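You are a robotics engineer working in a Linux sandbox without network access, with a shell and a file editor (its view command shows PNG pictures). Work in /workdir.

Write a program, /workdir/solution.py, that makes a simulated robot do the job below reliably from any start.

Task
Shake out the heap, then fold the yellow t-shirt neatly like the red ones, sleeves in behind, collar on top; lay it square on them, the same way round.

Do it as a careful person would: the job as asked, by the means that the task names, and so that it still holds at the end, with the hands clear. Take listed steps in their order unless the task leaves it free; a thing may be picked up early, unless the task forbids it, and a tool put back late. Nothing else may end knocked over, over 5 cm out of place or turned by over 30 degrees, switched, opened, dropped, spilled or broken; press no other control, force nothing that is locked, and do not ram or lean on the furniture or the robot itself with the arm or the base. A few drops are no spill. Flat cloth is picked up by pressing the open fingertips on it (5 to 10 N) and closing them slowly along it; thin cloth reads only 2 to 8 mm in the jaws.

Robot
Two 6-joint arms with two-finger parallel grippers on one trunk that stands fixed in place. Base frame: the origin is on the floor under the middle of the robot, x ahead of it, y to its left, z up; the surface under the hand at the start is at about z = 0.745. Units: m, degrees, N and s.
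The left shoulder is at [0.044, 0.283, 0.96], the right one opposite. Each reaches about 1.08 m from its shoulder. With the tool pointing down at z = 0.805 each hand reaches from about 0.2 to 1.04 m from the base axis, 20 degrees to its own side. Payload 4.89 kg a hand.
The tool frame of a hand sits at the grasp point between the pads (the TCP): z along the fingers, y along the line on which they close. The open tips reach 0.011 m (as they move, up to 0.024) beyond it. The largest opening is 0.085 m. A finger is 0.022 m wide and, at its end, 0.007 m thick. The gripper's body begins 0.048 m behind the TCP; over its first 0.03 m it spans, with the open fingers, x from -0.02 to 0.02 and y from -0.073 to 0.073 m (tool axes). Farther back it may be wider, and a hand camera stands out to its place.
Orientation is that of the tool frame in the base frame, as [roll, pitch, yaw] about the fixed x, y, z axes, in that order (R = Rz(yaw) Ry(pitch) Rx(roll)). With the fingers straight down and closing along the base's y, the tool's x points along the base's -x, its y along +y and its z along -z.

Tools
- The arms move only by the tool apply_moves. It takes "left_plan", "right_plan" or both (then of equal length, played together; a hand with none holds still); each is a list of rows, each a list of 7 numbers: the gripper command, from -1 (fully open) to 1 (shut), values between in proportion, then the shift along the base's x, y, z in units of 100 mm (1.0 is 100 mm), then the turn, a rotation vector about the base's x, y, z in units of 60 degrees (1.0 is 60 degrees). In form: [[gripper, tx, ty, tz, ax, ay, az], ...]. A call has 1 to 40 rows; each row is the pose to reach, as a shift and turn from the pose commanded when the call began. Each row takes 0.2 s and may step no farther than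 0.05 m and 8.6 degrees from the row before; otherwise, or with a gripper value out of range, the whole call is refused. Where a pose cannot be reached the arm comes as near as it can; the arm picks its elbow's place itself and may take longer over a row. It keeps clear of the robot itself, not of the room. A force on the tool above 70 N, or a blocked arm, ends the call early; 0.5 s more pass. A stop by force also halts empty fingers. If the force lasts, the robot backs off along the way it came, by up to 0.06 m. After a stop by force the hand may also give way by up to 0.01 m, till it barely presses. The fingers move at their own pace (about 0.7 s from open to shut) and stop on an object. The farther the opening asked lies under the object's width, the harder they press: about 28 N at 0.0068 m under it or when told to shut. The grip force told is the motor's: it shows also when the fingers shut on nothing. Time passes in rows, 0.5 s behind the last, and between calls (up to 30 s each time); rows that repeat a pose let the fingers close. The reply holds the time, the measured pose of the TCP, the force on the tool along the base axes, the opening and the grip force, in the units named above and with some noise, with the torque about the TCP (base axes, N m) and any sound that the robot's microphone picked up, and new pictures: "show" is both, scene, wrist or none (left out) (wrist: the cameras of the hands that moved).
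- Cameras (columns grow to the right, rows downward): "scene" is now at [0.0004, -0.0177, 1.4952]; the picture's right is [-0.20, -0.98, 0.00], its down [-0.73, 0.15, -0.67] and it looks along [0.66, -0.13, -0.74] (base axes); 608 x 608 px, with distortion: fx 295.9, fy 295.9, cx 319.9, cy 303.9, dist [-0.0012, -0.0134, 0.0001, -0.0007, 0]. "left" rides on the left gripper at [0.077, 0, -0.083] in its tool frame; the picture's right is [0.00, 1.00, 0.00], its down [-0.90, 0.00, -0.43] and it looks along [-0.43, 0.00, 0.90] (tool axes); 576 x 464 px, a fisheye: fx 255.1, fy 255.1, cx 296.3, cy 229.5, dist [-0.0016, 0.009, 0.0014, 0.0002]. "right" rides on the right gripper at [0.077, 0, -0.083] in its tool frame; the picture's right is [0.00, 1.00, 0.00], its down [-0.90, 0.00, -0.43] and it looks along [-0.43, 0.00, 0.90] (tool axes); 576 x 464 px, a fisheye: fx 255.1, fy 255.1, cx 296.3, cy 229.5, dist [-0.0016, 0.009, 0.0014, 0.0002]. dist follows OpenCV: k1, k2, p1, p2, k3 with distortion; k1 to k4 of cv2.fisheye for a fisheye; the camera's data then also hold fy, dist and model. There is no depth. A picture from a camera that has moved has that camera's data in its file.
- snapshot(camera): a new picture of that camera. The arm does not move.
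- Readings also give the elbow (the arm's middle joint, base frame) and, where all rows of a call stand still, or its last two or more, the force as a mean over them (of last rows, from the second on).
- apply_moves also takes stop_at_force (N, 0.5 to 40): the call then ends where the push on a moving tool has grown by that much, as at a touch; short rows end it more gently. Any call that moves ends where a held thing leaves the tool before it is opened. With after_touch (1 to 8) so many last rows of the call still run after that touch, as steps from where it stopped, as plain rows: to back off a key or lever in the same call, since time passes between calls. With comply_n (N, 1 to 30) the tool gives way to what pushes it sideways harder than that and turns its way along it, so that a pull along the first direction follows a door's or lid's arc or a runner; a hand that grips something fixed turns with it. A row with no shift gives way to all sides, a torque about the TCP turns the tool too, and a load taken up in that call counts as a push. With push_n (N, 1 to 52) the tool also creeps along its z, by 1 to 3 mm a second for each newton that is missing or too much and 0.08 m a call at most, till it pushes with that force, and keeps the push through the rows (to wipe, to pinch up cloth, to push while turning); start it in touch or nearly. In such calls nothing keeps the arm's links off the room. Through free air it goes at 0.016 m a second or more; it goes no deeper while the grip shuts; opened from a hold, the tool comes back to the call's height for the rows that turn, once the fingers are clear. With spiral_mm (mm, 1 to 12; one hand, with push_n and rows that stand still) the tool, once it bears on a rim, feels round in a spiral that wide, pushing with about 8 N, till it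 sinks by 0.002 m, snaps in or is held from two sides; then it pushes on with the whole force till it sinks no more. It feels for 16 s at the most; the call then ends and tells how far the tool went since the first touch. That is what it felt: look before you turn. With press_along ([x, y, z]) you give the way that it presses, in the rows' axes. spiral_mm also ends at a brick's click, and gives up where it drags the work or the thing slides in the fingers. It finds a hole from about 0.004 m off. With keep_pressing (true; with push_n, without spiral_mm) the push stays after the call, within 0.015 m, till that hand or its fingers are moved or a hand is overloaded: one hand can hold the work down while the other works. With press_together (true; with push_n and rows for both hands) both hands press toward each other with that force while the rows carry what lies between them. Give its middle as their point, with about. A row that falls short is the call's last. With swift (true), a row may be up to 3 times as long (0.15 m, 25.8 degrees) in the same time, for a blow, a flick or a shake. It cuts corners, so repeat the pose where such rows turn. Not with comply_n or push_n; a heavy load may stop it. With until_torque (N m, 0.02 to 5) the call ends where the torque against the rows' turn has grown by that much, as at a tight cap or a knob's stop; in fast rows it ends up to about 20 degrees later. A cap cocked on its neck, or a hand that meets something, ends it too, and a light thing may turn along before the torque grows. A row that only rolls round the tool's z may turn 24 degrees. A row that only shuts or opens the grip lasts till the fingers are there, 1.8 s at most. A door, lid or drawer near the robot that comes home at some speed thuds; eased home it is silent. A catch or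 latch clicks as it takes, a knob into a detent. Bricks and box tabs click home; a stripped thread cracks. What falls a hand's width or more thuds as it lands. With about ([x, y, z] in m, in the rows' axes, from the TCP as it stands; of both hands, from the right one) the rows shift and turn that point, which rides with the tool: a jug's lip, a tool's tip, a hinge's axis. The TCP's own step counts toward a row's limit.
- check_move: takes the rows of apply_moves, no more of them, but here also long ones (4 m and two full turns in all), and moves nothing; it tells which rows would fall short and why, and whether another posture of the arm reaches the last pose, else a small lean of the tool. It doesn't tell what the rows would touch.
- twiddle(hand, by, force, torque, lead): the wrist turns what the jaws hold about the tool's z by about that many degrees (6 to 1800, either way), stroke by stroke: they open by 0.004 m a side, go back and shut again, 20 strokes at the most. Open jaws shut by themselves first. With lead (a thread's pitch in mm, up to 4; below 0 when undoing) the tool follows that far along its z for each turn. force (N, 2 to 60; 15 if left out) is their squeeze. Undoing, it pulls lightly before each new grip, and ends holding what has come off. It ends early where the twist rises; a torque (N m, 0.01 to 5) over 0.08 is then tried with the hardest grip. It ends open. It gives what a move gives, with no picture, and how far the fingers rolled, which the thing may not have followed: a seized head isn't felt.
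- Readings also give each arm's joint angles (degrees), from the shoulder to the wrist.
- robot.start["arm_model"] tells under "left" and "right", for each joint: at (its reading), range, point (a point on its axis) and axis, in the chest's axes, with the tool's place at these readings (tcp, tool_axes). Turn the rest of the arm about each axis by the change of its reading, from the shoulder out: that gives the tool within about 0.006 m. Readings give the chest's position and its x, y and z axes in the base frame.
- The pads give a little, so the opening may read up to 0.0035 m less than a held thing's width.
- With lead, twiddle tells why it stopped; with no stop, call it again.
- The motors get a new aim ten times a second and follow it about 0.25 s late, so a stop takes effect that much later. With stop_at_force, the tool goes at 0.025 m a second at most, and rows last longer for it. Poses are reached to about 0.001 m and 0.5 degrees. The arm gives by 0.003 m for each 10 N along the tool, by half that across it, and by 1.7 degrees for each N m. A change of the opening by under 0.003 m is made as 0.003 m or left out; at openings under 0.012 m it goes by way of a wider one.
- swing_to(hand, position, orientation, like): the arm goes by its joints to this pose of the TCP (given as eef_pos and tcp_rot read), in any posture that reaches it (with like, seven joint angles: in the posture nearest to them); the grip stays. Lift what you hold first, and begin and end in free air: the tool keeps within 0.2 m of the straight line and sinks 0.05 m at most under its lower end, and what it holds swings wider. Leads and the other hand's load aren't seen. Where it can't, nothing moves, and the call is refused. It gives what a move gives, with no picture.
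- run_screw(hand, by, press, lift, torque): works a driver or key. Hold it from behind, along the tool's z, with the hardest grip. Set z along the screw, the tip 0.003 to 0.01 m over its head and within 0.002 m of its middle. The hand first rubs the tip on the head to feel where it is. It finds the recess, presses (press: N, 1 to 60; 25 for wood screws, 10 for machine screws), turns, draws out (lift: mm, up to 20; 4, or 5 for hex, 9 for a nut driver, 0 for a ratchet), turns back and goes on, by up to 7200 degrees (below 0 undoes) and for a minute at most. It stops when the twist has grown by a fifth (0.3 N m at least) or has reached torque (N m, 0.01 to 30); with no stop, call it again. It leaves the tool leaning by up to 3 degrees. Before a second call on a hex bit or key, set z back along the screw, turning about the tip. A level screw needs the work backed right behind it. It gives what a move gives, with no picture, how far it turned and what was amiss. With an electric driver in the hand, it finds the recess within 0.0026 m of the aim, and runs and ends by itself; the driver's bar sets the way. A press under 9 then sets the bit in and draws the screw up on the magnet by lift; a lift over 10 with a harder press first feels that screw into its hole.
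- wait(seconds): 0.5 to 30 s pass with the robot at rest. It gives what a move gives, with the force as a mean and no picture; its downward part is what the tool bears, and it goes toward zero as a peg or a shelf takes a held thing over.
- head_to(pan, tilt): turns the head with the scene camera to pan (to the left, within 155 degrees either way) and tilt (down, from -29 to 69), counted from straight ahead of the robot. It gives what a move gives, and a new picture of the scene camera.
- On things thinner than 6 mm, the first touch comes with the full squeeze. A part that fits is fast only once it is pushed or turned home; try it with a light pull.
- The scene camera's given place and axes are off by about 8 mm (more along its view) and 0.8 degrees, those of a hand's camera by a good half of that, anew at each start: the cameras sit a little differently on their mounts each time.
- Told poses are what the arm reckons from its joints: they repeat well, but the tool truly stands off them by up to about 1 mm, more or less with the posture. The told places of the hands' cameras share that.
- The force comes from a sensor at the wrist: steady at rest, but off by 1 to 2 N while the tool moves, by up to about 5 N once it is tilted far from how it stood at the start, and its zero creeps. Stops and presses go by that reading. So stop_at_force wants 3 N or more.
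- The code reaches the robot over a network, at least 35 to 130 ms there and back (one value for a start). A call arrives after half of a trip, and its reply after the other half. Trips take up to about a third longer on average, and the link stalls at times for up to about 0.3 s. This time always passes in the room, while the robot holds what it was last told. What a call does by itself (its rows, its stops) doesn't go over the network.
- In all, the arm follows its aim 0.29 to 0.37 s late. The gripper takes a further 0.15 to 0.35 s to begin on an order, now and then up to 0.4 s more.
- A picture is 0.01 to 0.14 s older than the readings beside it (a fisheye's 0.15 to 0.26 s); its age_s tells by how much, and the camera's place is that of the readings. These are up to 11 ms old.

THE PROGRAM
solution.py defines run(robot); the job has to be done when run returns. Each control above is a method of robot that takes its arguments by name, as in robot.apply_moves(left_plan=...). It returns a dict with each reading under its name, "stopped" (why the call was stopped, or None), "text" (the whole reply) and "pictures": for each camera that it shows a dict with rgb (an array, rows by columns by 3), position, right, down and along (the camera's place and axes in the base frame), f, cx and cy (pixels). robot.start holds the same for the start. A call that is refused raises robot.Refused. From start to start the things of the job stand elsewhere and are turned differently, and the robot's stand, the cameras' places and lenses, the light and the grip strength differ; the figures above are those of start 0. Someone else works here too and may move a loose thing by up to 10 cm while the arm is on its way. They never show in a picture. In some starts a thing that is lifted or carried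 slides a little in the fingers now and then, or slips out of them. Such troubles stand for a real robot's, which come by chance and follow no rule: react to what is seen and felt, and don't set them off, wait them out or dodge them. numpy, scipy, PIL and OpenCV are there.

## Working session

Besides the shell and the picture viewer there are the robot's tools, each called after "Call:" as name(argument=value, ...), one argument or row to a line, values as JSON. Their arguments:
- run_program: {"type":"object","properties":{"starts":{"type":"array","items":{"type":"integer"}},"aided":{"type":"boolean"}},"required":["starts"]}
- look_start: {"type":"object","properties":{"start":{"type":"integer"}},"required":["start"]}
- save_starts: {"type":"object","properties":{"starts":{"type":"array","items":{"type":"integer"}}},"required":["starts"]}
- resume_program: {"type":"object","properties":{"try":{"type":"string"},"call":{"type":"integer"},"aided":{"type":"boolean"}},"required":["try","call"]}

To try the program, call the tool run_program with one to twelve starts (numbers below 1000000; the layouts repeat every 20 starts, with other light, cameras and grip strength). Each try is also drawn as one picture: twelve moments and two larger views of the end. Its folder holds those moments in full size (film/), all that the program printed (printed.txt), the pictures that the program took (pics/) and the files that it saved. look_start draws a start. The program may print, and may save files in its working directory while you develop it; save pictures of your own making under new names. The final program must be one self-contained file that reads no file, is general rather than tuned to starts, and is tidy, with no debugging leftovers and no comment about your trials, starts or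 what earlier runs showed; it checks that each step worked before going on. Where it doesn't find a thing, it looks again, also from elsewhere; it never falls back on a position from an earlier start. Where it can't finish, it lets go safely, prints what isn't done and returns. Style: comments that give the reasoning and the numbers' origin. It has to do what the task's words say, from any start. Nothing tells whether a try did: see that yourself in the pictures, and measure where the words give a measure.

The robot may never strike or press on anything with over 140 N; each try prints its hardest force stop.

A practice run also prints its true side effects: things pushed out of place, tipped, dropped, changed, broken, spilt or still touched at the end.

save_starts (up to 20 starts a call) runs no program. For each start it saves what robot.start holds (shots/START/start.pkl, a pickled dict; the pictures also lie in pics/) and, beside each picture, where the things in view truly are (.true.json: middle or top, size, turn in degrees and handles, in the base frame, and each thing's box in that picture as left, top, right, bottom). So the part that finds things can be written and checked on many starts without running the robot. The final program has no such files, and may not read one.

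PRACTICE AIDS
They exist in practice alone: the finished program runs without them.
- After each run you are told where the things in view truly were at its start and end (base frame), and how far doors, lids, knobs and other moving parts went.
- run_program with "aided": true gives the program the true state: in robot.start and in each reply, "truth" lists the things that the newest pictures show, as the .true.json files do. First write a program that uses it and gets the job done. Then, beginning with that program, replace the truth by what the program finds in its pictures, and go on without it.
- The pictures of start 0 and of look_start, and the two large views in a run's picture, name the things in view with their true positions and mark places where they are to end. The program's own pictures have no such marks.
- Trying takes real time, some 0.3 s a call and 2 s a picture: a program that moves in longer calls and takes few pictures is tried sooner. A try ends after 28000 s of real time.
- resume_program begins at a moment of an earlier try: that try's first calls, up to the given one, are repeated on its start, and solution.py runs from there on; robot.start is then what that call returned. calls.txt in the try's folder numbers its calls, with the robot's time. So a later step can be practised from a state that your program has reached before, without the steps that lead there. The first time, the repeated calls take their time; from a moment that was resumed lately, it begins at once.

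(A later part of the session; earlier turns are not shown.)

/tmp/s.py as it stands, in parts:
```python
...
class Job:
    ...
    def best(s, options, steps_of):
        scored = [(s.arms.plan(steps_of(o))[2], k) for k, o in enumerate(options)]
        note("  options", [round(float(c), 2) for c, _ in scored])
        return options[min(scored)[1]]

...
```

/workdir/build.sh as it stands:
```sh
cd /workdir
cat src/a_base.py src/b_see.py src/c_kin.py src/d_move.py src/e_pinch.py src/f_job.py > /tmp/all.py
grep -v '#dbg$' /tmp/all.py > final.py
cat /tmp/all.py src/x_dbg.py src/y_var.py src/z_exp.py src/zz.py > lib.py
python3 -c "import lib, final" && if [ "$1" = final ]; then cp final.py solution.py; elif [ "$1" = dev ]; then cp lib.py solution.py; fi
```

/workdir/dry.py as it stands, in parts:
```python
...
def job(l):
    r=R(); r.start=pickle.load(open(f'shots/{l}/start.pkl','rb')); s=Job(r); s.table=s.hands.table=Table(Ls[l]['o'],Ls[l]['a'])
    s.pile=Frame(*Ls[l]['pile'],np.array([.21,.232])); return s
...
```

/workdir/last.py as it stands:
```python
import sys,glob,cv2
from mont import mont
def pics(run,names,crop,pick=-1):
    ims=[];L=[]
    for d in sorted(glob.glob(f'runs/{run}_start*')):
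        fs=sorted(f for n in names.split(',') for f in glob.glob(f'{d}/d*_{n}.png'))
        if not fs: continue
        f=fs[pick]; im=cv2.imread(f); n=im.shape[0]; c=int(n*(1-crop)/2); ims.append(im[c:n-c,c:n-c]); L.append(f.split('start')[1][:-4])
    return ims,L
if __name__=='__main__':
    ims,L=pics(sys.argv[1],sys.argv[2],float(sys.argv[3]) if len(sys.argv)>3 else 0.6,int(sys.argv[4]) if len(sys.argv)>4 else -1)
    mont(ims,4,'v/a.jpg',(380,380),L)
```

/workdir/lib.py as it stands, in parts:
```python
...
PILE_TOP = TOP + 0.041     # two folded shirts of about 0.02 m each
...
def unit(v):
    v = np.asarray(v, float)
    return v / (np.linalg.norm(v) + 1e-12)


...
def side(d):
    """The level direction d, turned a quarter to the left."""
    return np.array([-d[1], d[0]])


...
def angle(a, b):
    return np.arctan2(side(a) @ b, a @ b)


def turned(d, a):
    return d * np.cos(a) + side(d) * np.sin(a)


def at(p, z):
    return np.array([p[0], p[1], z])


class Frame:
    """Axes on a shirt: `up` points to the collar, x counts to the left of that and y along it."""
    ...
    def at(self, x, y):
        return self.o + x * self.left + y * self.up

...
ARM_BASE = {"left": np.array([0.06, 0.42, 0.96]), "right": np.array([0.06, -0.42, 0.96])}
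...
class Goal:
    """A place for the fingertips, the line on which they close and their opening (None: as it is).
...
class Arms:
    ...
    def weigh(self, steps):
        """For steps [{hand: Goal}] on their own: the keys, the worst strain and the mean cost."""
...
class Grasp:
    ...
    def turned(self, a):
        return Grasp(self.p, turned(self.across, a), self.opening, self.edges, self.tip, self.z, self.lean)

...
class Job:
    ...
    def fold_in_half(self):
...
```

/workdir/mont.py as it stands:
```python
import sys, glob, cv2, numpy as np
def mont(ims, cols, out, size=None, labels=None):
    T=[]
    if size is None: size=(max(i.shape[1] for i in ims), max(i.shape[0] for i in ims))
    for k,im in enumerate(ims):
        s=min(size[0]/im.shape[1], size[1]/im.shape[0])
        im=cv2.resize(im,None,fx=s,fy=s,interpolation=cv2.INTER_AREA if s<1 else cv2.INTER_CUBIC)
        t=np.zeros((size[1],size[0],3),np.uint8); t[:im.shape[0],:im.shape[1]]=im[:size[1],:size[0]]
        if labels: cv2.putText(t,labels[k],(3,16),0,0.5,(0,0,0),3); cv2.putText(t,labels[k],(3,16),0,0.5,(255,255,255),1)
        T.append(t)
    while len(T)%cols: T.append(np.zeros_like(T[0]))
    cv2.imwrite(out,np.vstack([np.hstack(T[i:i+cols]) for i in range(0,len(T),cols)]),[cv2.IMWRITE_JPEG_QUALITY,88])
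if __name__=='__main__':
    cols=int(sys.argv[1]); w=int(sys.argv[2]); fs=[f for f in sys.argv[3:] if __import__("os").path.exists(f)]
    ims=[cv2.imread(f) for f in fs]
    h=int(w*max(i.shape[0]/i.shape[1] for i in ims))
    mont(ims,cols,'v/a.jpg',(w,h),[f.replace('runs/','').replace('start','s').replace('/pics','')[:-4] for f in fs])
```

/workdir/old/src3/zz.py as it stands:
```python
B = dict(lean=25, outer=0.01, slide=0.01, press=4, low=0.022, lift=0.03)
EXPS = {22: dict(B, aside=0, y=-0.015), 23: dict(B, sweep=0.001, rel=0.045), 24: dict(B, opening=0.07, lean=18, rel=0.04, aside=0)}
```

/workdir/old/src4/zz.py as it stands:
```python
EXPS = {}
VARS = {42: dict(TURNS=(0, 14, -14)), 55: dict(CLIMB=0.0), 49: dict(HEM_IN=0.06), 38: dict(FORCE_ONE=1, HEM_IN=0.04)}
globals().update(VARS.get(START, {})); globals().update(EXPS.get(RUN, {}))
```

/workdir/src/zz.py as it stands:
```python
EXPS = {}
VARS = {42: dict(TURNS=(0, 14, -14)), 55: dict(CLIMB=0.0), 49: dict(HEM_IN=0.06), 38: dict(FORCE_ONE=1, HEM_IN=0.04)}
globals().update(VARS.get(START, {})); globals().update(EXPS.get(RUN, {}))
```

View /workdir/v/a.jpg

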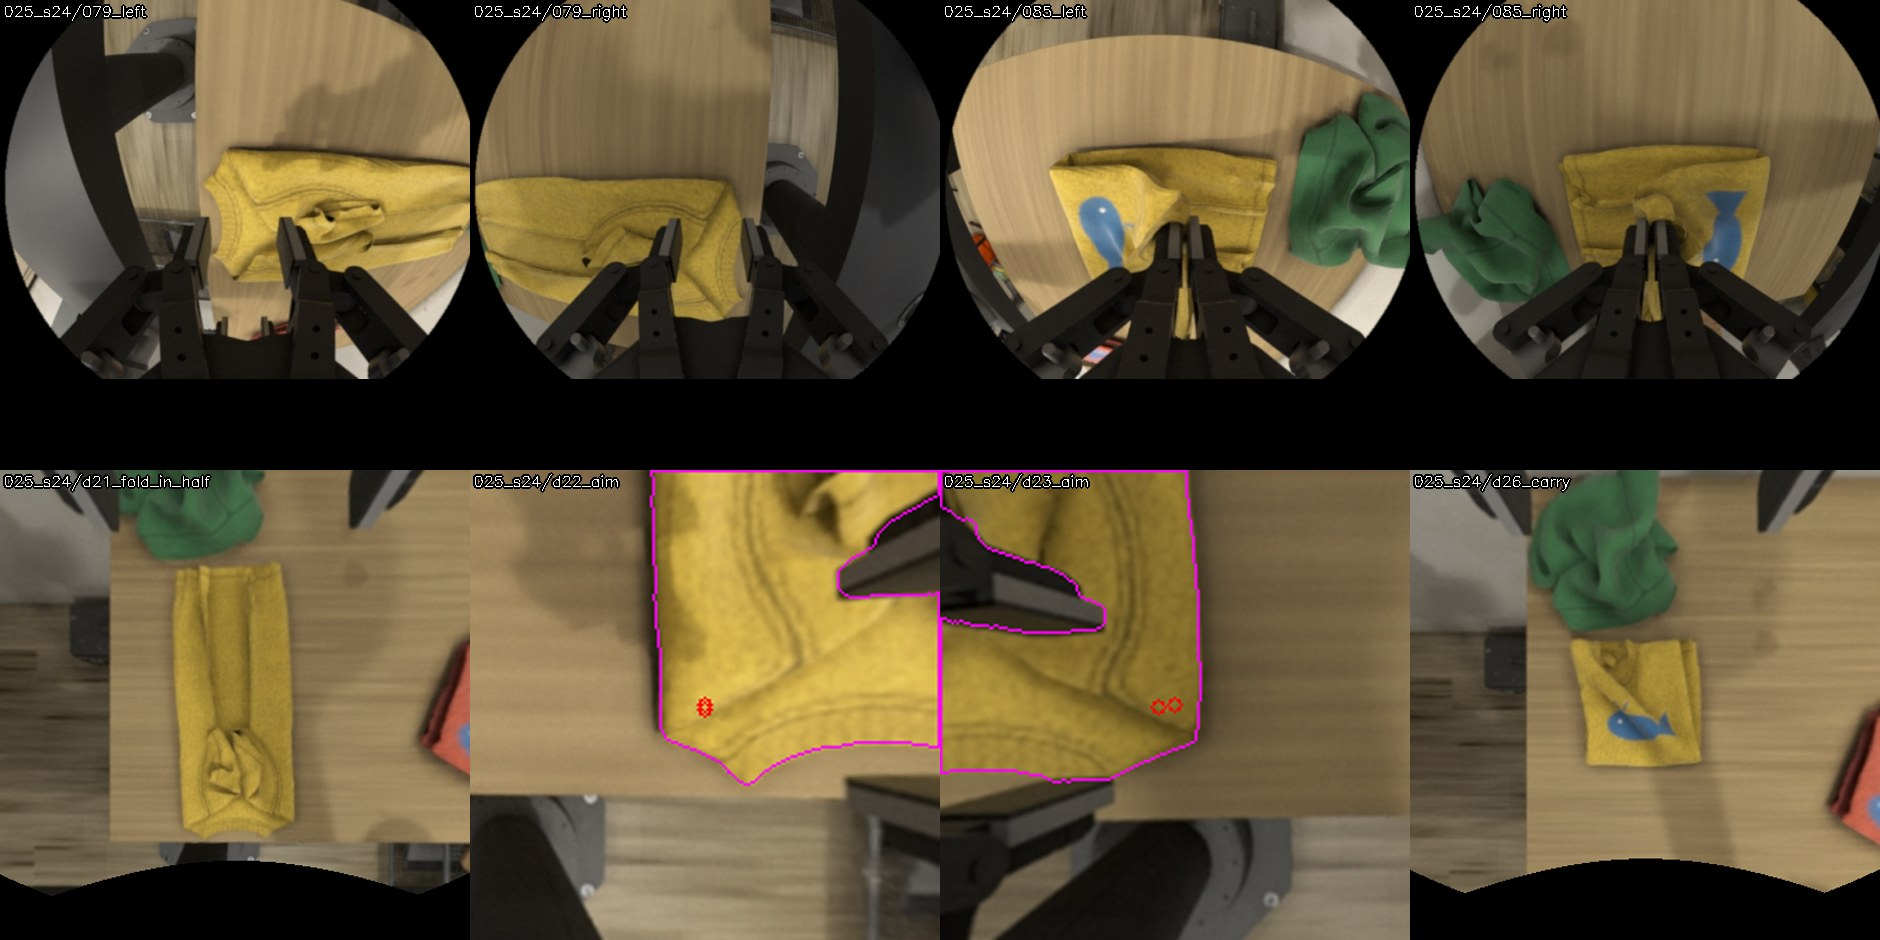

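```bash
cd /workdir && sed -n '/STEP carry/,$p' runs/025_start21/log.txt | cut -c1-210 | grep -v TRUTH; ls runs/025_start21/film; ls runs/025_start21/pics | tail -14 | tr '\n' ' '; ls runs/025_start21/d*.png | tail -8| tr '\n' ' '
```

```text
STEP carry 205.4
   mv78 t=210.4 r=1541 20 ('l', [0.5935, 0.3501, 1.0933], [0, 0], [0.2, 0.1, 0.4], 0.0851) ('r', [0.7761, -0.0326, 1.1427], [11, 6], [-0.2, 0.7, -0.4], 0.0851)  
packet [0.811, 0.009] 18.065 [0.212, 0.244] out 0.009 fill 0.952 print [0.008, -0.049]
   mv79 t=213.9 r=1545 12 ('l', [0.5938, 0.3497, 1.093], [0, 0], [0.3, 0.5, 0.3], 0.0851) ('r', [0.7068, -0.4528, 1.1437], [0, 0], [-0.1, 0.1, -0.1], 0.0851)   RED [0.676, -0.451]
pile [0.673, -0.452] [0.97, -0.243] [0.214, 0.235] [0.008, -0.06]
  landing [0.019, -0.005]
  choice 1.327 0.838 ['left', 'right'] {'lspan': (0.8, 5)} skew 0.0
   mv80 t=218.2 r=1551 12 ('l', [0.7005, 0.0876, 0.8456], [0, 0], [0.0, 0.7, 0.7], 0.04) ('r', [0.717, -0.0858, 0.8449], [0, 0], [0.0, -0.3, -0.2], 0.0403)   RED [0.676, -0.451]
  aim [0.004, 0.004]
  aim [0.003, 0.003]
   mv81 t=219.4 r=1554 2 ('l', [0.7047, 0.0924, 0.8003], [0, 0], [-0.2, 0.2, 0.5], 0.04) ('r', [0.7198, -0.0832, 0.8006], [0, 0], [-0.2, 0.2, -0.1], 0.0403)   RED [0.676, -0.451]
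   mv82 t=221.4 r=1571 2 ('l', [0.7054, 0.0918, 0.7736], [0, 0], [-0.3, 0.1, 7.2], 0.0403) ('r', [0.7209, -0.0828, 0.7745], [0, 0], [0.4, -0.9, 7.4], 0.0406)   RED [0.676, -0.451]
   mv83 t=228.2 r=1661 2 ('l', [0.706, 0.092, 0.7757], [0, 0], [2.0, 0.1, 9.8], 0.007) ('r', [0.7213, -0.0823, 0.7767], [0, 0], [1.0, 1.1, 11.0], 0.0067)   RED [0.676, -0.451]
   strain 0.732 10 {'lspan': (0.7, 8)}
   mv84 t=234.3 r=1721 25 ('l', [0.8032, -0.3592, 1.0262], [48, -48], [-5.6, 3.1, 1.6], 0.0067) ('r', [0.7765, -0.5452, 1.041], [0, 0], [0.3, 1.4, -0.1], 0.0061)   RED [0.676, -0.451]
   mv85 t=238.3 r=1759 15 ('l', [0.6038, -0.317, 0.823], [11, -11], [-1.2, 1.0, 0.7], 0.0064) ('r', [0.5656, -0.4917, 0.8247], [0, 0], [1.1, 0.4, 1.2], 0.0061)   RED [0.676, -0.451]
   mv86 t=239.7 r=1772 1 ('l', [0.6038, -0.317, 0.8231], [11, -11], [-0.9, 1.1, 0.8], 0.0256) ('r', [0.5653, -0.4916, 0.8238], [0, 0], [0.1, -0.2, 0.5], 0.0253)   RED [0.676, -0.451]
   mv87 t=240.7 r=1780 1 ('l', [0.5746, -0.309, 0.835], [11, -11], [-1.3, 1.2, 0.5], 0.0256) ('r', [0.5365, -0.4848, 0.8352], [0, 0], [0.2, -0.2, -0.1], 0.0253)   RED [0.676, -0.451]
STEP square_up 240.7
   mv88 t=245.6 r=1790 20 ('l', [0.5939, 0.3497, 1.0939], [0, 0], [0.3, 0.5, 0.3], 0.0851) ('r', [0.7032, -0.4512, 1.1433], [0, 0], [0.3, -0.5, -0.2], 0.0848)   RED [0.676, -0.451]
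tracked [0.674, -0.448] [0.97, -0.243]
packet [0.68, -0.432] -1.11 [0.217, 0.242] out 0.012 fill 0.976 print [0.005, -0.06]
  off 0.021 [0.017, 0.002]
  choice 1.637 0.705 ['right'] {'rrack': (0.7, 1)} skew 0.0
   mv89 t=248.8 r=1793 10 ('r', [0.6298, -0.5127, 0.8795], [35, 0], [0.0, 0.4, 0.5], 0.0701)   RED [0.676, -0.451]
  aim [-0.0, -0.001]
   mv90 t=250.0 r=1794 2 ('r', [0.63, -0.5167, 0.8513], [34, 10], [0.0, 1.0, 0.3], 0.0701)   RED [0.676, -0.451]
   mv91 t=252.0 r=1796 2 ('r', [0.6302, -0.5169, 0.8208], [34, 10], [-0.2, 1.1, 0.2], 0.0701)   RED [0.676, -0.451]
   mv92 t=253.0 r=1797 1 ('r', [0.63, -0.5167, 0.8191], [34, 10], [-0.1, 1.0, 0.2], 0.0701)   RED [0.676, -0.451]
   mv93 t=253.9 r=1797 1 ('r', [0.6301, -0.5167, 0.8161], [34, 10], [0.0, 0.8, 0.3], 0.0701)   RED [0.676, -0.451]
   mv94 t=254.9 r=1798 1 ('r', [0.6303, -0.5168, 0.814], [34, 10], [0.3, 0.8, 0.3], 0.0701)   RED [0.676, -0.451]
   mv95 t=255.9 r=1808 1 ('r', [0.6303, -0.5167, 0.8111], [34, 10], [-0.1, 0.8, 0.6], 0.0701)   RED [0.676, -0.451]
   mv96 t=256.9 r=1815 1 ('r', [0.6301, -0.5168, 0.8091], [34, 10], [0.2, 0.7, 1.4], 0.0701)   RED [0.676, -0.451]
   mv97 t=257.9 r=1822 1 ('r', [0.6302, -0.5168, 0.8077], [34, 10], [0.4, 0.6, 2.7], 0.0704)   RED [0.676, -0.451]
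   mv98 t=261.3 r=1865 2 ('r', [0.6311, -0.5156, 0.817], [34, 10], [0.5, 6.6, 24.5], 0.0102)   RED [0.68, -0.442]
  hitch 0.01
  tow [-0.017, -0.002] 1.11 -0.002 -0.015 [-0.001, -0.003]
   mv99 t=263.2 r=1884 5 ('r', [0.6286, -0.5151, 0.8272], [35, 0], [0.5, -0.3, 1.3], 0.0099)   RED [0.68, -0.442]
   mv100 t=264.8 r=1897 1 ('r', [0.6288, -0.516, 0.8272], [35, 0], [0.7, -0.3, 0.9], 0.0448)   RED [0.68, -0.442]
   mv101 t=265.8 r=1906 1 ('r', [0.6241, -0.5347, 0.8349], [35, 0], [0.3, 0.8, 0.1], 0.0451)   RED [0.68, -0.442]
   mv102 t=268.7 r=1929 10 ('l', [0.594, 0.3499, 1.0937], [0, 0], [0.2, 0.8, 0.5], 0.0851) ('r', [0.7039, -0.4478, 1.1433], [0, 0], [0.6, -0.2, -1.0], 0.0851)   RED [0.68, -0.442]
tracked [0.675, -0.442] [0.97, -0.243]
SETBACK square_up Spoilt('the shirt is no packet with the print on top')
   mv103 t=271.0 r=1941 1 ('l', [0.5941, 0.3497, 1.0937], [0, 0], [0.1, 0.8, 0.4], 0.0403) ('r', [0.7042, -0.4475, 1.1431], [0, 0], [0.5, -0.3, -0.9], 0.0403)   RED [0.68, -0.442]
   mv104 t=272.0 r=1946 1 ('l', [0.594, 0.3497, 1.0938], [0, 0], [0.3, 0.6, 0.5], 0.0403) ('r', [0.7042, -0.4475, 1.1431], [0, 0], [0.5, -0.4, -0.9], 0.0403)   RED [0.68, -0.442]
   mv105 t=273.6 r=1956 4 ('r', [0.675, -0.4422, 1.0139], [0, 0], [0.4, -0.5, -0.2], 0.0858)   RED [0.68, -0.442]
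00_0s.png
01_23s.png
02_43s.png
03_60s.png
04_78s.png
05_101s.png
06_122s.png
07_144s.png
08_172s.png
09_201s.png
10_234s.png
11_274s.png
114_scene.json 114_scene.png 118_left.json 118_left.png 118_right.json 118_right.png 119_right.json 119_right.png 134_left.json 134_left.png 134_right.json 134_right.png 137_right.json 137_right.png runs/025_start21/d30_pile.png runs/025_start21/d31_aim.png runs/025_start21/d32_aim.png runs/025_start21/d33_hang.png runs/025_start21/d34_stack.png runs/025_start21/d35_aim.png runs/025_start21/d36_stack.png runs/025_start21/d37_final.png 
```

View /workdir/runs/025_start21/film.png

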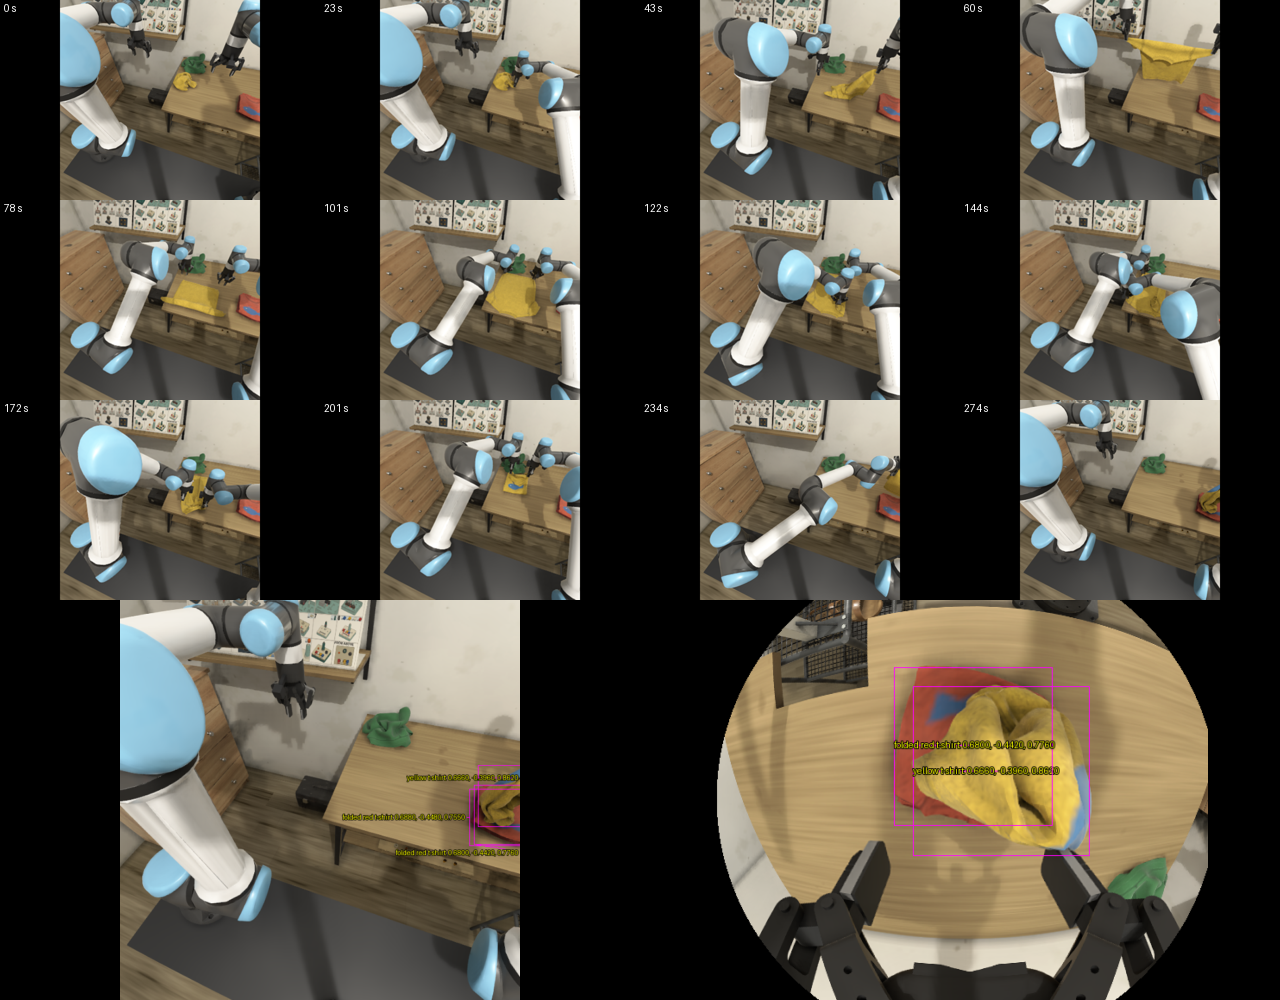

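```bash
cd /workdir && python3 - <<'E'
import re,glob
for r in ('017','025'):
  for d in sorted(glob.glob(f'runs/{r}_start*')):
    t=open(d+'/log.txt').read()
    out=[]
    for m in re.finditer(r'STEP fold_in_half(.*?)(?=STEP|\Z)',t,re.S):
        for l in m.group(1).splitlines():
            w=re.findall(r"\], ([0-9.]+)\)",l); f=re.findall(r", (-?[0-9.]+)\], [0-9.]+\)",l)
            if l.startswith('   mv') and len(w)==2 and float(w[0])<0.012: out.append((re.search(r't=([\d.]+)',l).group(1),round(float(w[0])*1e3,1),round(float(w[1])*1e3,1))+((f,) if not out else ()))
    print(d[5:],out)
E
grep -n "def pinch" -A32 old/src3/e_pinch.py | tail -20; python3 last.py 025 final 1.0
```

```text
017_start21 [('172.3', 4.8, 4.5, ['7.3', '9.6']), ('176.6', 3.8, 3.5), ('178.4', 4.5, 3.5)]
017_start22 [('168.7', 3.5, 4.8, ['6.1', '10.3']), ('172.8', 3.3, 4.4), ('174.3', 3.3, 4.8)]
017_start23 [('165.2', 3.4, 4.6, ['8.7', '8.3']), ('169.2', 3.4, 4.6), ('171.3', 3.4, 4.6)]
017_start26 [('169.7', 3.9, 2.1, ['7.9', '7.8']), ('173.8', 3.6, 2.1), ('175.8', 3.6, 2.1)]
017_start27 [('156.9', 2.7, 3.6, ['7.7', '6.7']), ('161.2', 2.7, 3.6), ('162.7', 2.7, 3.6)]
017_start28 [('160.1', 2.6, 2.6, ['9.4', '9.4']), ('164.4', 2.6, 2.6), ('166.0', 2.6, 2.6)]
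017_start29 []
017_start30 [('165.1', 3.2, 3.2, ['8.5', '7.7']), ('169.4', 2.8, 3.2), ('171.1', 2.8, 3.2)]
017_start31 [('158.2', 4.0, 3.6, ['8.2', '8.7']), ('162.4', 3.6, 3.2), ('165.0', 3.6, 3.2)]
017_start35 [('171.4', 2.8, 5.3, ['8.2', '9.2']), ('175.6', 2.3, 4.8), ('177.4', 2.3, 4.8)]
017_start36 []
017_start37 [('166.0', 4.1, 5.9, ['8.1', '7.7']), ('170.2', 3.2, 4.3), ('172.0', 3.5, 4.3)]
025_start21 [('168.8', 5.1, 4.5, ['7.3', '7.7']), ('170.7', 0.0, 3.8), ('197.0', 5.8, 6.4), ('201.2', 5.1, 6.1), ('203.1', 5.1, 6.4)]
025_start22 [('177.3', 4.8, 5.5, ['8.9', '10.2']), ('181.4', 3.5, 5.3), ('183.2', 3.5, 5.3)]
025_start23 [('171.8', 3.0, 4.2, ['8.9', '8.5']), ('176.0', 1.9, 4.2), ('177.9', 1.9, 4.2)]
025_start24 [('174.2', 4.8, 4.0, ['7.8', '6.0']), ('178.5', 2.4, 3.6), ('180.5', 2.4, 3.6)]
025_start29 []
025_start35 [('178.4', 3.9, 6.9, ['8.0', '6.8']), ('182.8', 3.7, 4.8), ('184.4', 3.7, 4.8)]
025_start36 [('200.5', 3.6, 7.3, ['7.9', '7.2']), ('205.1', 3.3, 5.6), ('207.0', 3.3, 5.6)]
025_start37 [('167.0', 5.1, 6.5, ['6.6', '8.1']), ('171.5', 2.4, 4.3), ('173.1', 2.4, 4.9)]
025_start38 [('180.4', 3.9, 4.5, ['7.5', '5.9']), ('184.5', 3.6, 3.9), ('186.2', 3.6, 3.6)]
025_start42 [('178.1', 3.3, 7.2, ['6.9', '8.1']), ('183.1', 3.3, 6.3), ('185.6', 3.3, 6.3)]
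025_start49 []
025_start55 []
85-            lacking = {h: PRESS - (self.lift_force(h) - free[h]) for h in grasps}
86-            if max(map(abs, lacking.values())) < 2.5:
87-                break
88-            # The arm gives by 0.003 m for each 10 N, and the cloth a little more.
89-            self.shift({h: -Z * np.clip(0.0004 * force, -0.005, 0.003) for h, force in lacking.items()})
90-        self.shift({h: 0 * Z for h in grasps}, SHUT)
91-        self.holding |= {h for h in grasps if self.has_cloth(h)}
92-        if not self.holding >= set(grasps):
93-            raise Setback("a pinch caught no cloth")
94-
95-    def lay_down(self, sweeps, opening):
96-        """Lets go, then strokes the cloth that the pinches had gathered out flat again."""
97-        self.release(sweeps, opening)
98-        self.go([{h: self.moved(h, sweep) for h, sweep in sweeps.items()}])
99-
100-    def tauten(self, most):
101-        """Parts the hands till the cloth between them pulls, eases it by 0.014 m, and gives their gap."""
102-        line = self.now("right").p - self.now("left").p
103-        out = unit(line) * (most - np.linalg.norm(line)) / 2
104-        self.shift({"left": -out, "right": out}, stop_at_force=3.5)
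```

View /workdir/v/a.jpg

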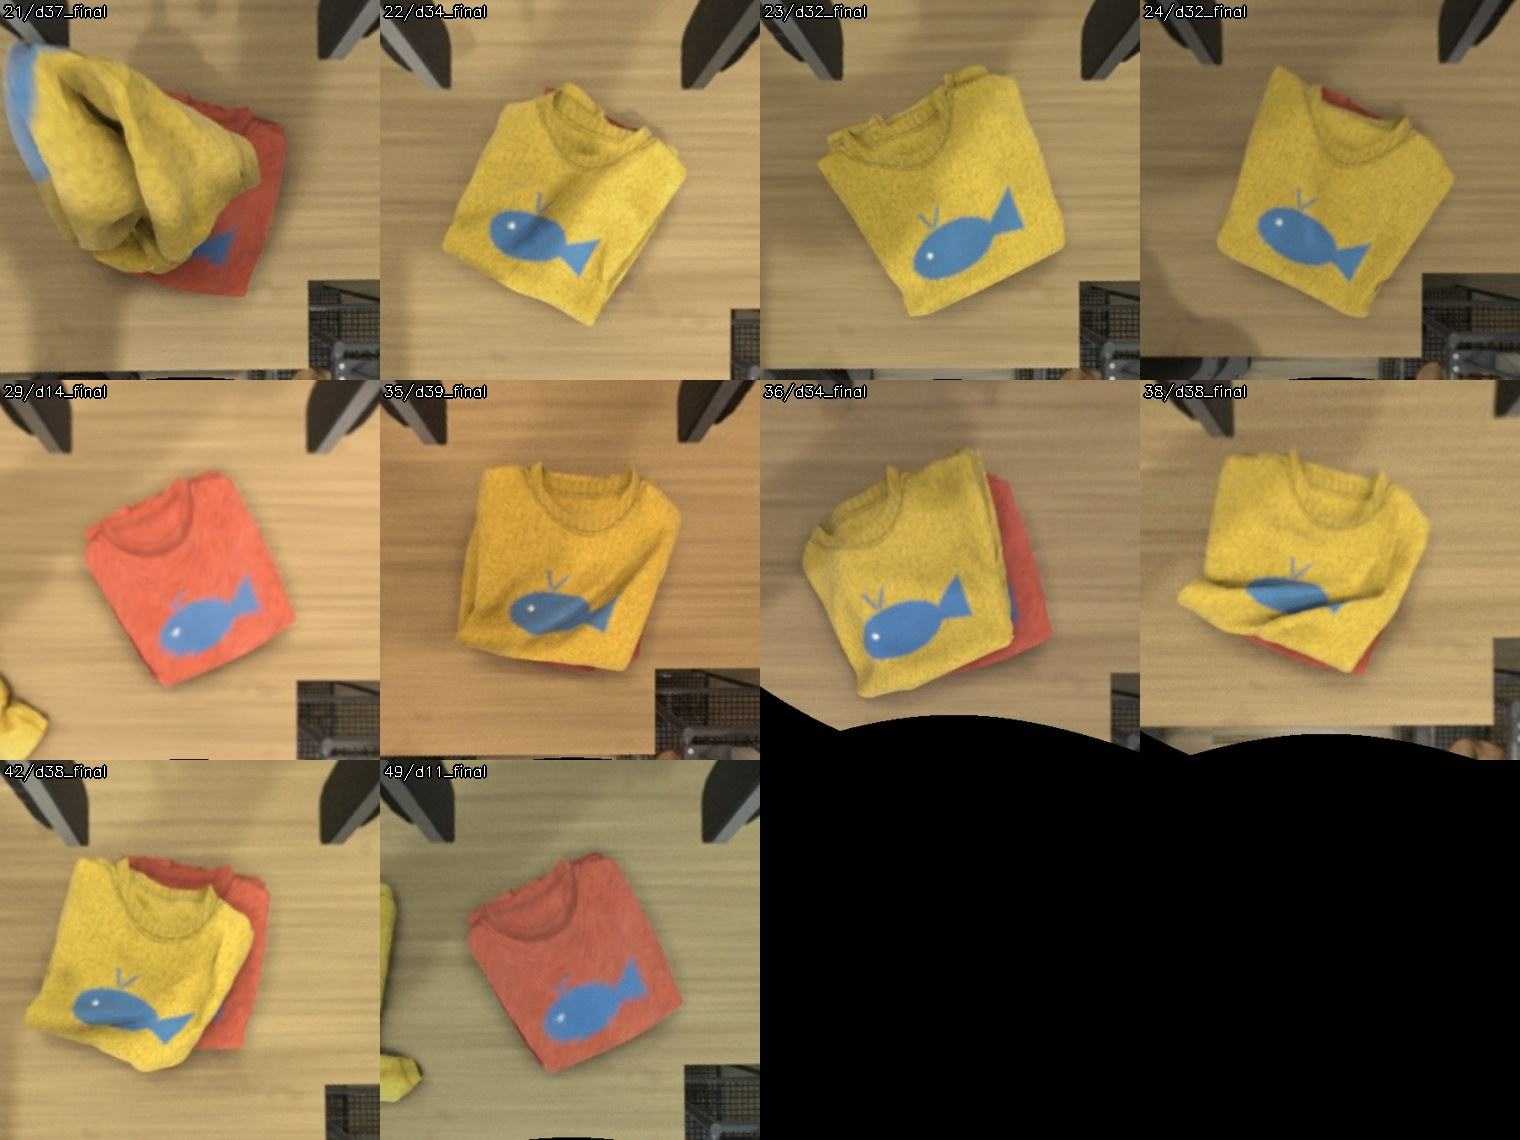

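```bash
cd /workdir && for d in runs/017_start* runs/025_start2[234]; do echo $d $(grep -E "^packet" $d/log.txt | tail -1 | cut -c1-110); grep "TRUTH final" $d/log.txt | cut -c1-200; done; python3 - <<'E'
from last import *
a,la=pics('017','final',0.85,0); b,lb=pics('025','hang',1,0)
mont(a,6,'v/a.jpg',(300,300),la)
E
```

```text
runs/017_start21 packet [0.832, 0.014] 16.199 [0.218, 0.221] out 0.01 fill 0.871 print [-0.041, -0.062]
runs/017_start22 packet [0.671, -0.531] 4.991 [0.21, 0.218] out 0.012 fill 0.966 print [0.015, -0.049]
TRUTH final open 0.26 top 0.822 [[0.793, -0.517, 0.788], [0.758, -0.59, 0.801], [0.653, -0.619, 0.803], [0.663, -0.458, 0.803]] [0.771, -0.567, 0.808] box [[0.543, -0.579, 0.808], [0.719, -0.661, 0.81
runs/017_start23 packet [0.624, -0.581] -1.529 [0.222, 0.231] out 0.005 fill 0.937 print [0.029, -0.057]
TRUTH final open 0.27 top 0.824 [[0.695, -0.519, 0.811], [0.754, -0.577, 0.796], [0.676, -0.566, 0.808], [0.531, -0.532, 0.796]] [0.704, -0.504, 0.802] box [[0.478, -0.526, 0.797], [0.561, -0.704, 0.8
runs/017_start26 packet [0.664, -0.477] 7.138 [0.231, 0.235] out 0.01 fill 0.942 print [0.011, -0.068]
runs/017_start27 packet [0.594, -0.362] -2.928 [0.2, 0.232] out 0.004 fill 0.951 print [0.012, -0.065]
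runs/017_start28 packet [0.453, -0.512] -1.532 [0.213, 0.239] out 0.002 fill 0.988 print [0.005, -0.069]
TRUTH final open 0.3 top 0.82 [[0.566, -0.439, 0.798], [0.583, -0.55, 0.797], [0.457, -0.565, 0.801], [0.406, -0.491, 0.791]] [0.543, -0.487, 0.792] box [[0.319, -0.434, 0.805], [0.355, -0.631, 0.808]
runs/017_start29
TRUTH final open 0.63 top 0.786 [[0.852, -0.277, 0.747], [0.81, -0.612, 0.749], [0.543, -0.652, 0.754], [0.56, -0.148, 0.748]] [0.589, -0.408, 0.747] box [[0.533, -0.654, 0.754], [0.815, -0.615, 0.758
runs/017_start30 packet [0.42, -0.223] -0.396 [0.216, 0.229] out 0.008 fill 0.956 print [0.013, -0.053]
TRUTH final open 0.28 top 0.821 [[0.525, -0.233, 0.804], [0.513, -0.335, 0.793], [0.423, -0.298, 0.796], [0.488, -0.149, 0.797]] [0.533, -0.246, 0.801] box [[0.284, -0.273, 0.806], [0.504, -0.353, 0.7
runs/017_start31 packet [0.584, -0.475] -0.817 [0.236, 0.23] out 0.003 fill 0.962 print [-0.001, -0.061]
TRUTH final open 0.29 top 0.827 [[0.692, -0.407, 0.798], [0.707, -0.543, 0.801], [0.598, -0.56, 0.8], [0.578, -0.427, 0.792]] [0.684, -0.466, 0.793] box [[0.469, -0.377, 0.797], [0.489, -0.586, 0.795]
runs/017_start35 packet [0.695, -0.395] 2.993 [0.22, 0.24] out 0.008 fill 0.974 print [0.021, -0.074]
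TRUTH final open 0.3 top 0.779 [[0.815, -0.404, 0.757], [0.791, -0.469, 0.759], [0.691, -0.465, 0.754], [0.68, -0.318, 0.767]] [0.792, -0.393, 0.757] box [[0.553, -0.465, 0.76], [0.78, -0.532, 0.756],
runs/017_start36
TRUTH final open 0.5 top 0.792 [[0.78, -0.149, 0.753], [0.693, 0.105, 0.747], [0.485, -0.066, 0.756], [0.694, -0.238, 0.746]] [0.699, -0.225, 0.783] box [[0.694, -0.305, 0.777], [0.881, -0.102, 0.765]
runs/017_start37 packet [0.633, -0.626] 5.025 [0.228, 0.233] out 0.004 fill 0.932 print [0.024, -0.064]
TRUTH final open 0.28 top 0.822 [[0.752, -0.59, 0.803], [0.71, -0.674, 0.807], [0.672, -0.704, 0.798], [0.641, -0.587, 0.794]] [0.728, -0.599, 0.8] box [[0.52, -0.714, 0.797], [0.723, -0.737, 0.805], 
runs/025_start22 packet [0.653, -0.516] -1.879 [0.215, 0.23] out 0.007 fill 0.942 print [0.004, -0.053]
TRUTH final open 0.27 top 0.825 [[0.76, -0.559, 0.808], [0.73, -0.606, 0.799], [0.634, -0.593, 0.802], [0.689, -0.456, 0.796]] [0.745, -0.56, 0.811] box [[0.511, -0.553, 0.799], [0.711, -0.654, 0.796]
runs/025_start23 packet [0.63, -0.577] 1.639 [0.236, 0.24] out 0.008 fill 0.937 print [0.016, -0.061]
TRUTH final open 0.3 top 0.822 [[0.724, -0.483, 0.792], [0.768, -0.579, 0.796], [0.678, -0.621, 0.795], [0.585, -0.51, 0.796]] [0.71, -0.514, 0.797] box [[0.482, -0.525, 0.79], [0.566, -0.707, 0.799],
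runs/025_start24 packet [0.46, -0.57] 0.7 [0.232, 0.223] out 0.009 fill 0.924 print [0.007, -0.056]
TRUTH final open 0.28 top 0.833 [[0.563, -0.58, 0.791], [0.52, -0.64, 0.814], [0.501, -0.608, 0.798], [0.489, -0.516, 0.795]] [0.561, -0.603, 0.799] box [[0.319, -0.617, 0.787], [0.487, -0.722, 0.797]
```

View /workdir/v/a.jpg

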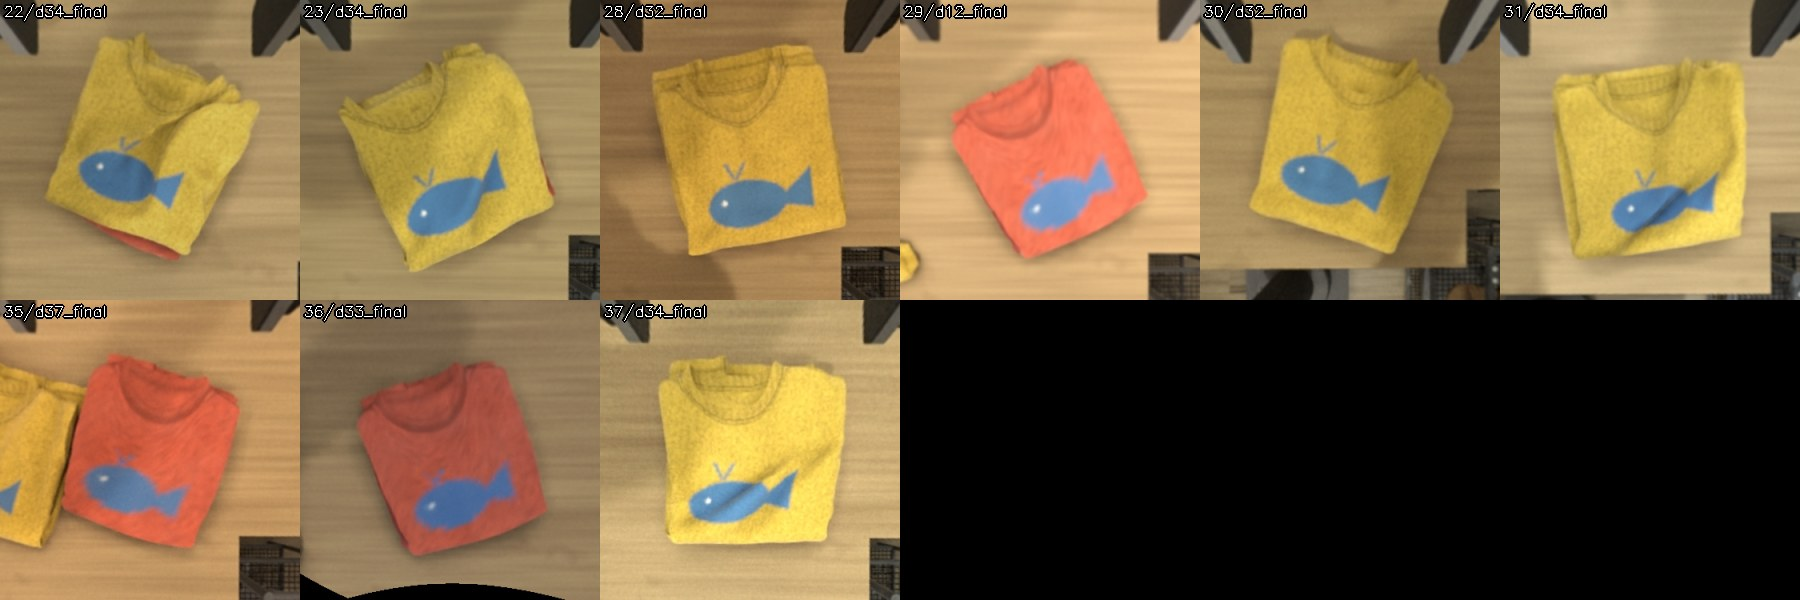

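```bash
cd /workdir && cat > obl.py <<'E'
from dry import *
def steps(pile,L,al,op=0.04):
    hang=0.235-op+0.008; near=-0.116+op-0.012; d=turned(L.up,al); out=[{} for _ in range(5)]
    for h,x in (('left',.089),('right',-.089)):
        P=L.at(x,near); k=np.cos(al)+(0.106-x)*np.sin(al)/hang
        for s,(a,z,t) in zip(out,((hang+.014,hang+.02,1),(hang+.009,hang-.005,1),(hang-.046,hang-.06,.8),(.04,.065,.3),(0,.014,0))):
            s[h]=Goal(at(P+d*a*k,PILE_TOP+.014+(z-.014)*k),turned(L.up,al*t)*SG[h],None,-np.degrees(al*t)*side(d))
    return out
def one(l):
    global SG
    s=job(l); H=s.hands; P=s.pile; b=unit(ARM_BASE['left'][:2]-P.o); res=[]
    for al in np.radians([0,10,20,30,40]):
        for far in np.arange(0,.35,.01):
            L=Frame(P.o+far*b,P.up); best=[]
            for sl in (1,-1):
                SG={'left':sl,'right':1}
                k,w,c=H.weigh([{'left':q['left']} for q in steps(P,L,al)]); best.append((w,sl,k))
            w,sl,k=min(best,key=lambda q:q[0])
            if w<1: break
        two=[]
        for sr in (1,-1):
            SG={'left':sl,'right':sr}; two.append(H.weigh(steps(P,L,al))[1])
        res.append('%.2f(%.1f/%.1f l%d,%d)'%(far,w,min(two),np.linalg.norm(k[0]['left'].lean),np.linalg.norm(k[-1]['left'].lean)))
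    return '%2d dir %3d '%(l,np.degrees(angle(P.left,b)))+' '.join(res)
if __name__=='__main__':
    from multiprocessing import Pool
    for r in Pool(2).imap(one,[0,1,2,3,4,6,9,12,13,15,17,18,19]): print(r)
E
sh build.sh; time python3 obl.py
```

```text
 0 dir  35 0.00(0.0/0.0 l58,8) 0.00(0.0/0.0 l47,8) 0.00(0.0/0.0 l35,8) 0.00(0.0/0.0 l29,8) 0.00(0.0/0.0 l39,8)
 1 dir  47 0.00(0.2/0.2 l68,8) 0.00(0.1/0.1 l58,8) 0.00(0.0/0.0 l47,8) 0.00(0.0/0.0 l35,8) 0.00(0.0/0.0 l39,8)
 2 dir  58 0.08(0.8/0.8 l68,8) 0.06(0.8/0.8 l68,16) 0.03(0.9/0.9 l68,16) 0.00(0.6/0.6 l68,25) 0.00(0.1/0.1 l58,25)
 3 dir   2 0.01(0.9/0.9 l68,47) 0.01(0.9/0.9 l46,47) 0.01(0.9/0.9 l35,47) 0.01(0.9/0.9 l35,47) 0.01(0.9/0.9 l39,47)
 4 dir  46 0.02(0.7/0.7 l68,16) 0.00(0.5/0.5 l68,16) 0.00(0.0/0.0 l58,16) 0.00(0.0/0.0 l47,16) 0.00(0.0/0.0 l39,16)
 6 dir  21 0.00(0.0/0.0 l58,25) 0.00(0.0/0.0 l47,25) 0.00(0.0/0.0 l35,25) 0.00(0.0/0.0 l29,25) 0.00(0.0/0.0 l39,24)
 9 dir  -1 0.26(0.8/0.8 l58,47) 0.26(0.8/0.8 l46,47) 0.26(0.8/0.8 l35,47) 0.26(0.8/0.8 l29,47) 0.26(0.8/0.8 l39,47)
12 dir  36 0.00(0.9/0.9 l68,25) 0.00(0.2/0.2 l58,25) 0.00(0.0/0.1 l47,25) 0.00(0.0/0.0 l35,25) 0.00(0.0/0.0 l39,25)
13 dir  29 0.00(0.0/0.0 l47,8) 0.00(0.0/0.0 l35,8) 0.00(0.0/0.0 l25,8) 0.00(0.0/0.0 l29,8) 0.00(0.0/0.0 l39,8)
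15 dir  46 0.16(0.7/0.7 l68,16) 0.13(0.9/0.9 l68,25) 0.10(0.7/0.7 l68,25) 0.06(0.8/0.8 l68,35) 0.02(0.8/0.8 l68,47)
17 dir  30 0.10(0.7/0.7 l68,25) 0.07(0.7/0.7 l68,35) 0.03(0.8/0.8 l68,46) 0.01(0.7/0.7 l68,46) 0.01(0.7/0.7 l58,46)
18 dir  19 0.07(0.6/0.6 l68,35) 0.03(0.8/0.8 l68,47) 0.02(0.8/0.8 l68,46) 0.02(0.8/0.8 l47,46) 0.02(0.8/0.8 l39,46)
19 dir  22 0.00(0.0/0.0 l58,25) 0.00(0.0/0.0 l46,25) 0.00(0.0/0.0 l35,25) 0.00(0.0/0.0 l29,25) 0.00(0.0/0.0 l39,24)
real	0m14.524s
user	0m18.155s
sys	0m3.147s
```

```bash
cd /workdir && for s in 29 49; do echo == $s; sed -n '/STEP lay_flat/,$p' runs/025_start$s/log.txt | grep -v TRUTH | cut -c1-170 | grep -vE "^   mv"; grep -E "^table" runs/025_start$s/log.txt; done; python3 mont.py 4 400 runs/025_start29/d*_{left,lay_flat,shake_out}.png runs/025_start49/d*_{left,lay_flat,shake_out}.png
```

```text
== 29
STEP lay_flat 86.1
  choice 4.656 3.166 ['left', 'right'] {'lspan': (3.0, 8), 'lroll': (0.4, 1)} skew 0.0
  choice 3.872 2.552 ['left', 'right'] {'lspan': (2.1, 1), 'lroll': (0.4, 1)} skew 0.0
  choice 3.752 2.552 ['left', 'right'] {'lspan': (2.1, 1), 'lroll': (0.4, 1)} skew 0.0
  choice 3.678 2.552 ['left', 'right'] {'lspan': (2.1, 1), 'lroll': (0.4, 1)} skew 0.0
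  lay 0.522 0.445
SETBACK lay_flat Setback('the cloth lies out of reach')
STEP lay_flat 95.7
  choice 4.693 3.175 ['left', 'right'] {'lspan': (3.0, 8), 'lroll': (0.4, 0)} skew 0.0
  choice 4.049 2.699 ['left', 'right'] {'lspan': (2.3, 1), 'lroll': (0.4, 0)} skew 0.0
  choice 3.929 2.699 ['left', 'right'] {'lspan': (2.3, 1), 'lroll': (0.4, 0)} skew 0.0
  choice 3.846 2.264 ['left', 'right'] {'lspan': (2.2, 8)} skew -0.8
  choice 2.9 1.45 ['left', 'right'] {'lspan': (1.4, 8)} skew -0.8
  choice 2.515 1.156 ['left', 'right'] {'lspan': (1.1, 1)} skew -0.8
  choice 2.467 1.156 ['left', 'right'] {'lspan': (1.1, 1)} skew -0.8
  lay 0.518 0.398
  aim [0.004, 0.0]
  aim [-0.011, -0.0]
flat [0.855, -0.392] [-0.998, -0.056] [0.344, 0.426] 0.159
SETBACK lay_flat Setback('the shirt has not come down flat')
table [0.446, -0.176] 0.0
table [0.444, -0.179] 0.5 bias [-0.004, 0.001] pile [0.702, -0.851]
== 49
STEP lay_flat 77.5
  choice 5.287 3.576 ['left', 'right'] {'lspan': (3.1, 1), 'lroll': (0.5, 0)} skew 0.0
  choice 5.122 3.576 ['left', 'right'] {'lspan': (3.1, 1), 'lroll': (0.5, 0)} skew 0.0
  choice 4.63 2.081 ['left', 'right'] {'lspan': (1.2, 1), 'lroll': (1.2, 3)} skew -0.8
  choice 3.795 2.091 ['left', 'right'] {'lspan': (2.0, 8), 'ltop': (0.7, 1)} skew -0.8
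  choice 3.414 1.834 ['left', 'right'] {'lspan': (1.2, 8), 'ltop': (0.7, 1)} skew -0.8
  choice 3.334 1.834 ['left', 'right'] {'lspan': (1.2, 1), 'ltop': (0.7, 1)} skew -0.8
  lay 0.52 0.415
SETBACK lay_flat Setback('the cloth lies out of reach')
STEP lay_flat 91.5
  choice 5.508 3.76 ['left', 'right'] {'lspan': (3.3, 1), 'lroll': (0.5, 0)} skew 0.0
  choice 5.344 3.76 ['left', 'right'] {'lspan': (3.3, 1), 'lroll': (0.5, 0)} skew 0.0
  choice 4.662 2.088 ['left', 'right'] {'lspan': (1.2, 1), 'lroll': (1.2, 3)} skew -0.8
  choice 3.825 2.103 ['left', 'right'] {'lspan': (2.0, 8), 'ltop': (0.7, 1)} skew -0.8
  choice 3.505 1.906 ['left', 'right'] {'lspan': (1.2, 8), 'ltop': (0.7, 1)} skew -0.8
  choice 3.424 1.906 ['left', 'right'] {'lspan': (1.2, 1), 'ltop': (0.7, 1)} skew -0.8
  lay 0.518 0.413
SETBACK lay_flat Setback('the cloth lies out of reach')
table [0.45, -0.172] -1.0
table [0.449, -0.171] -0.5 bias [-0.01, -0.003] pile [0.703, -0.854]
```

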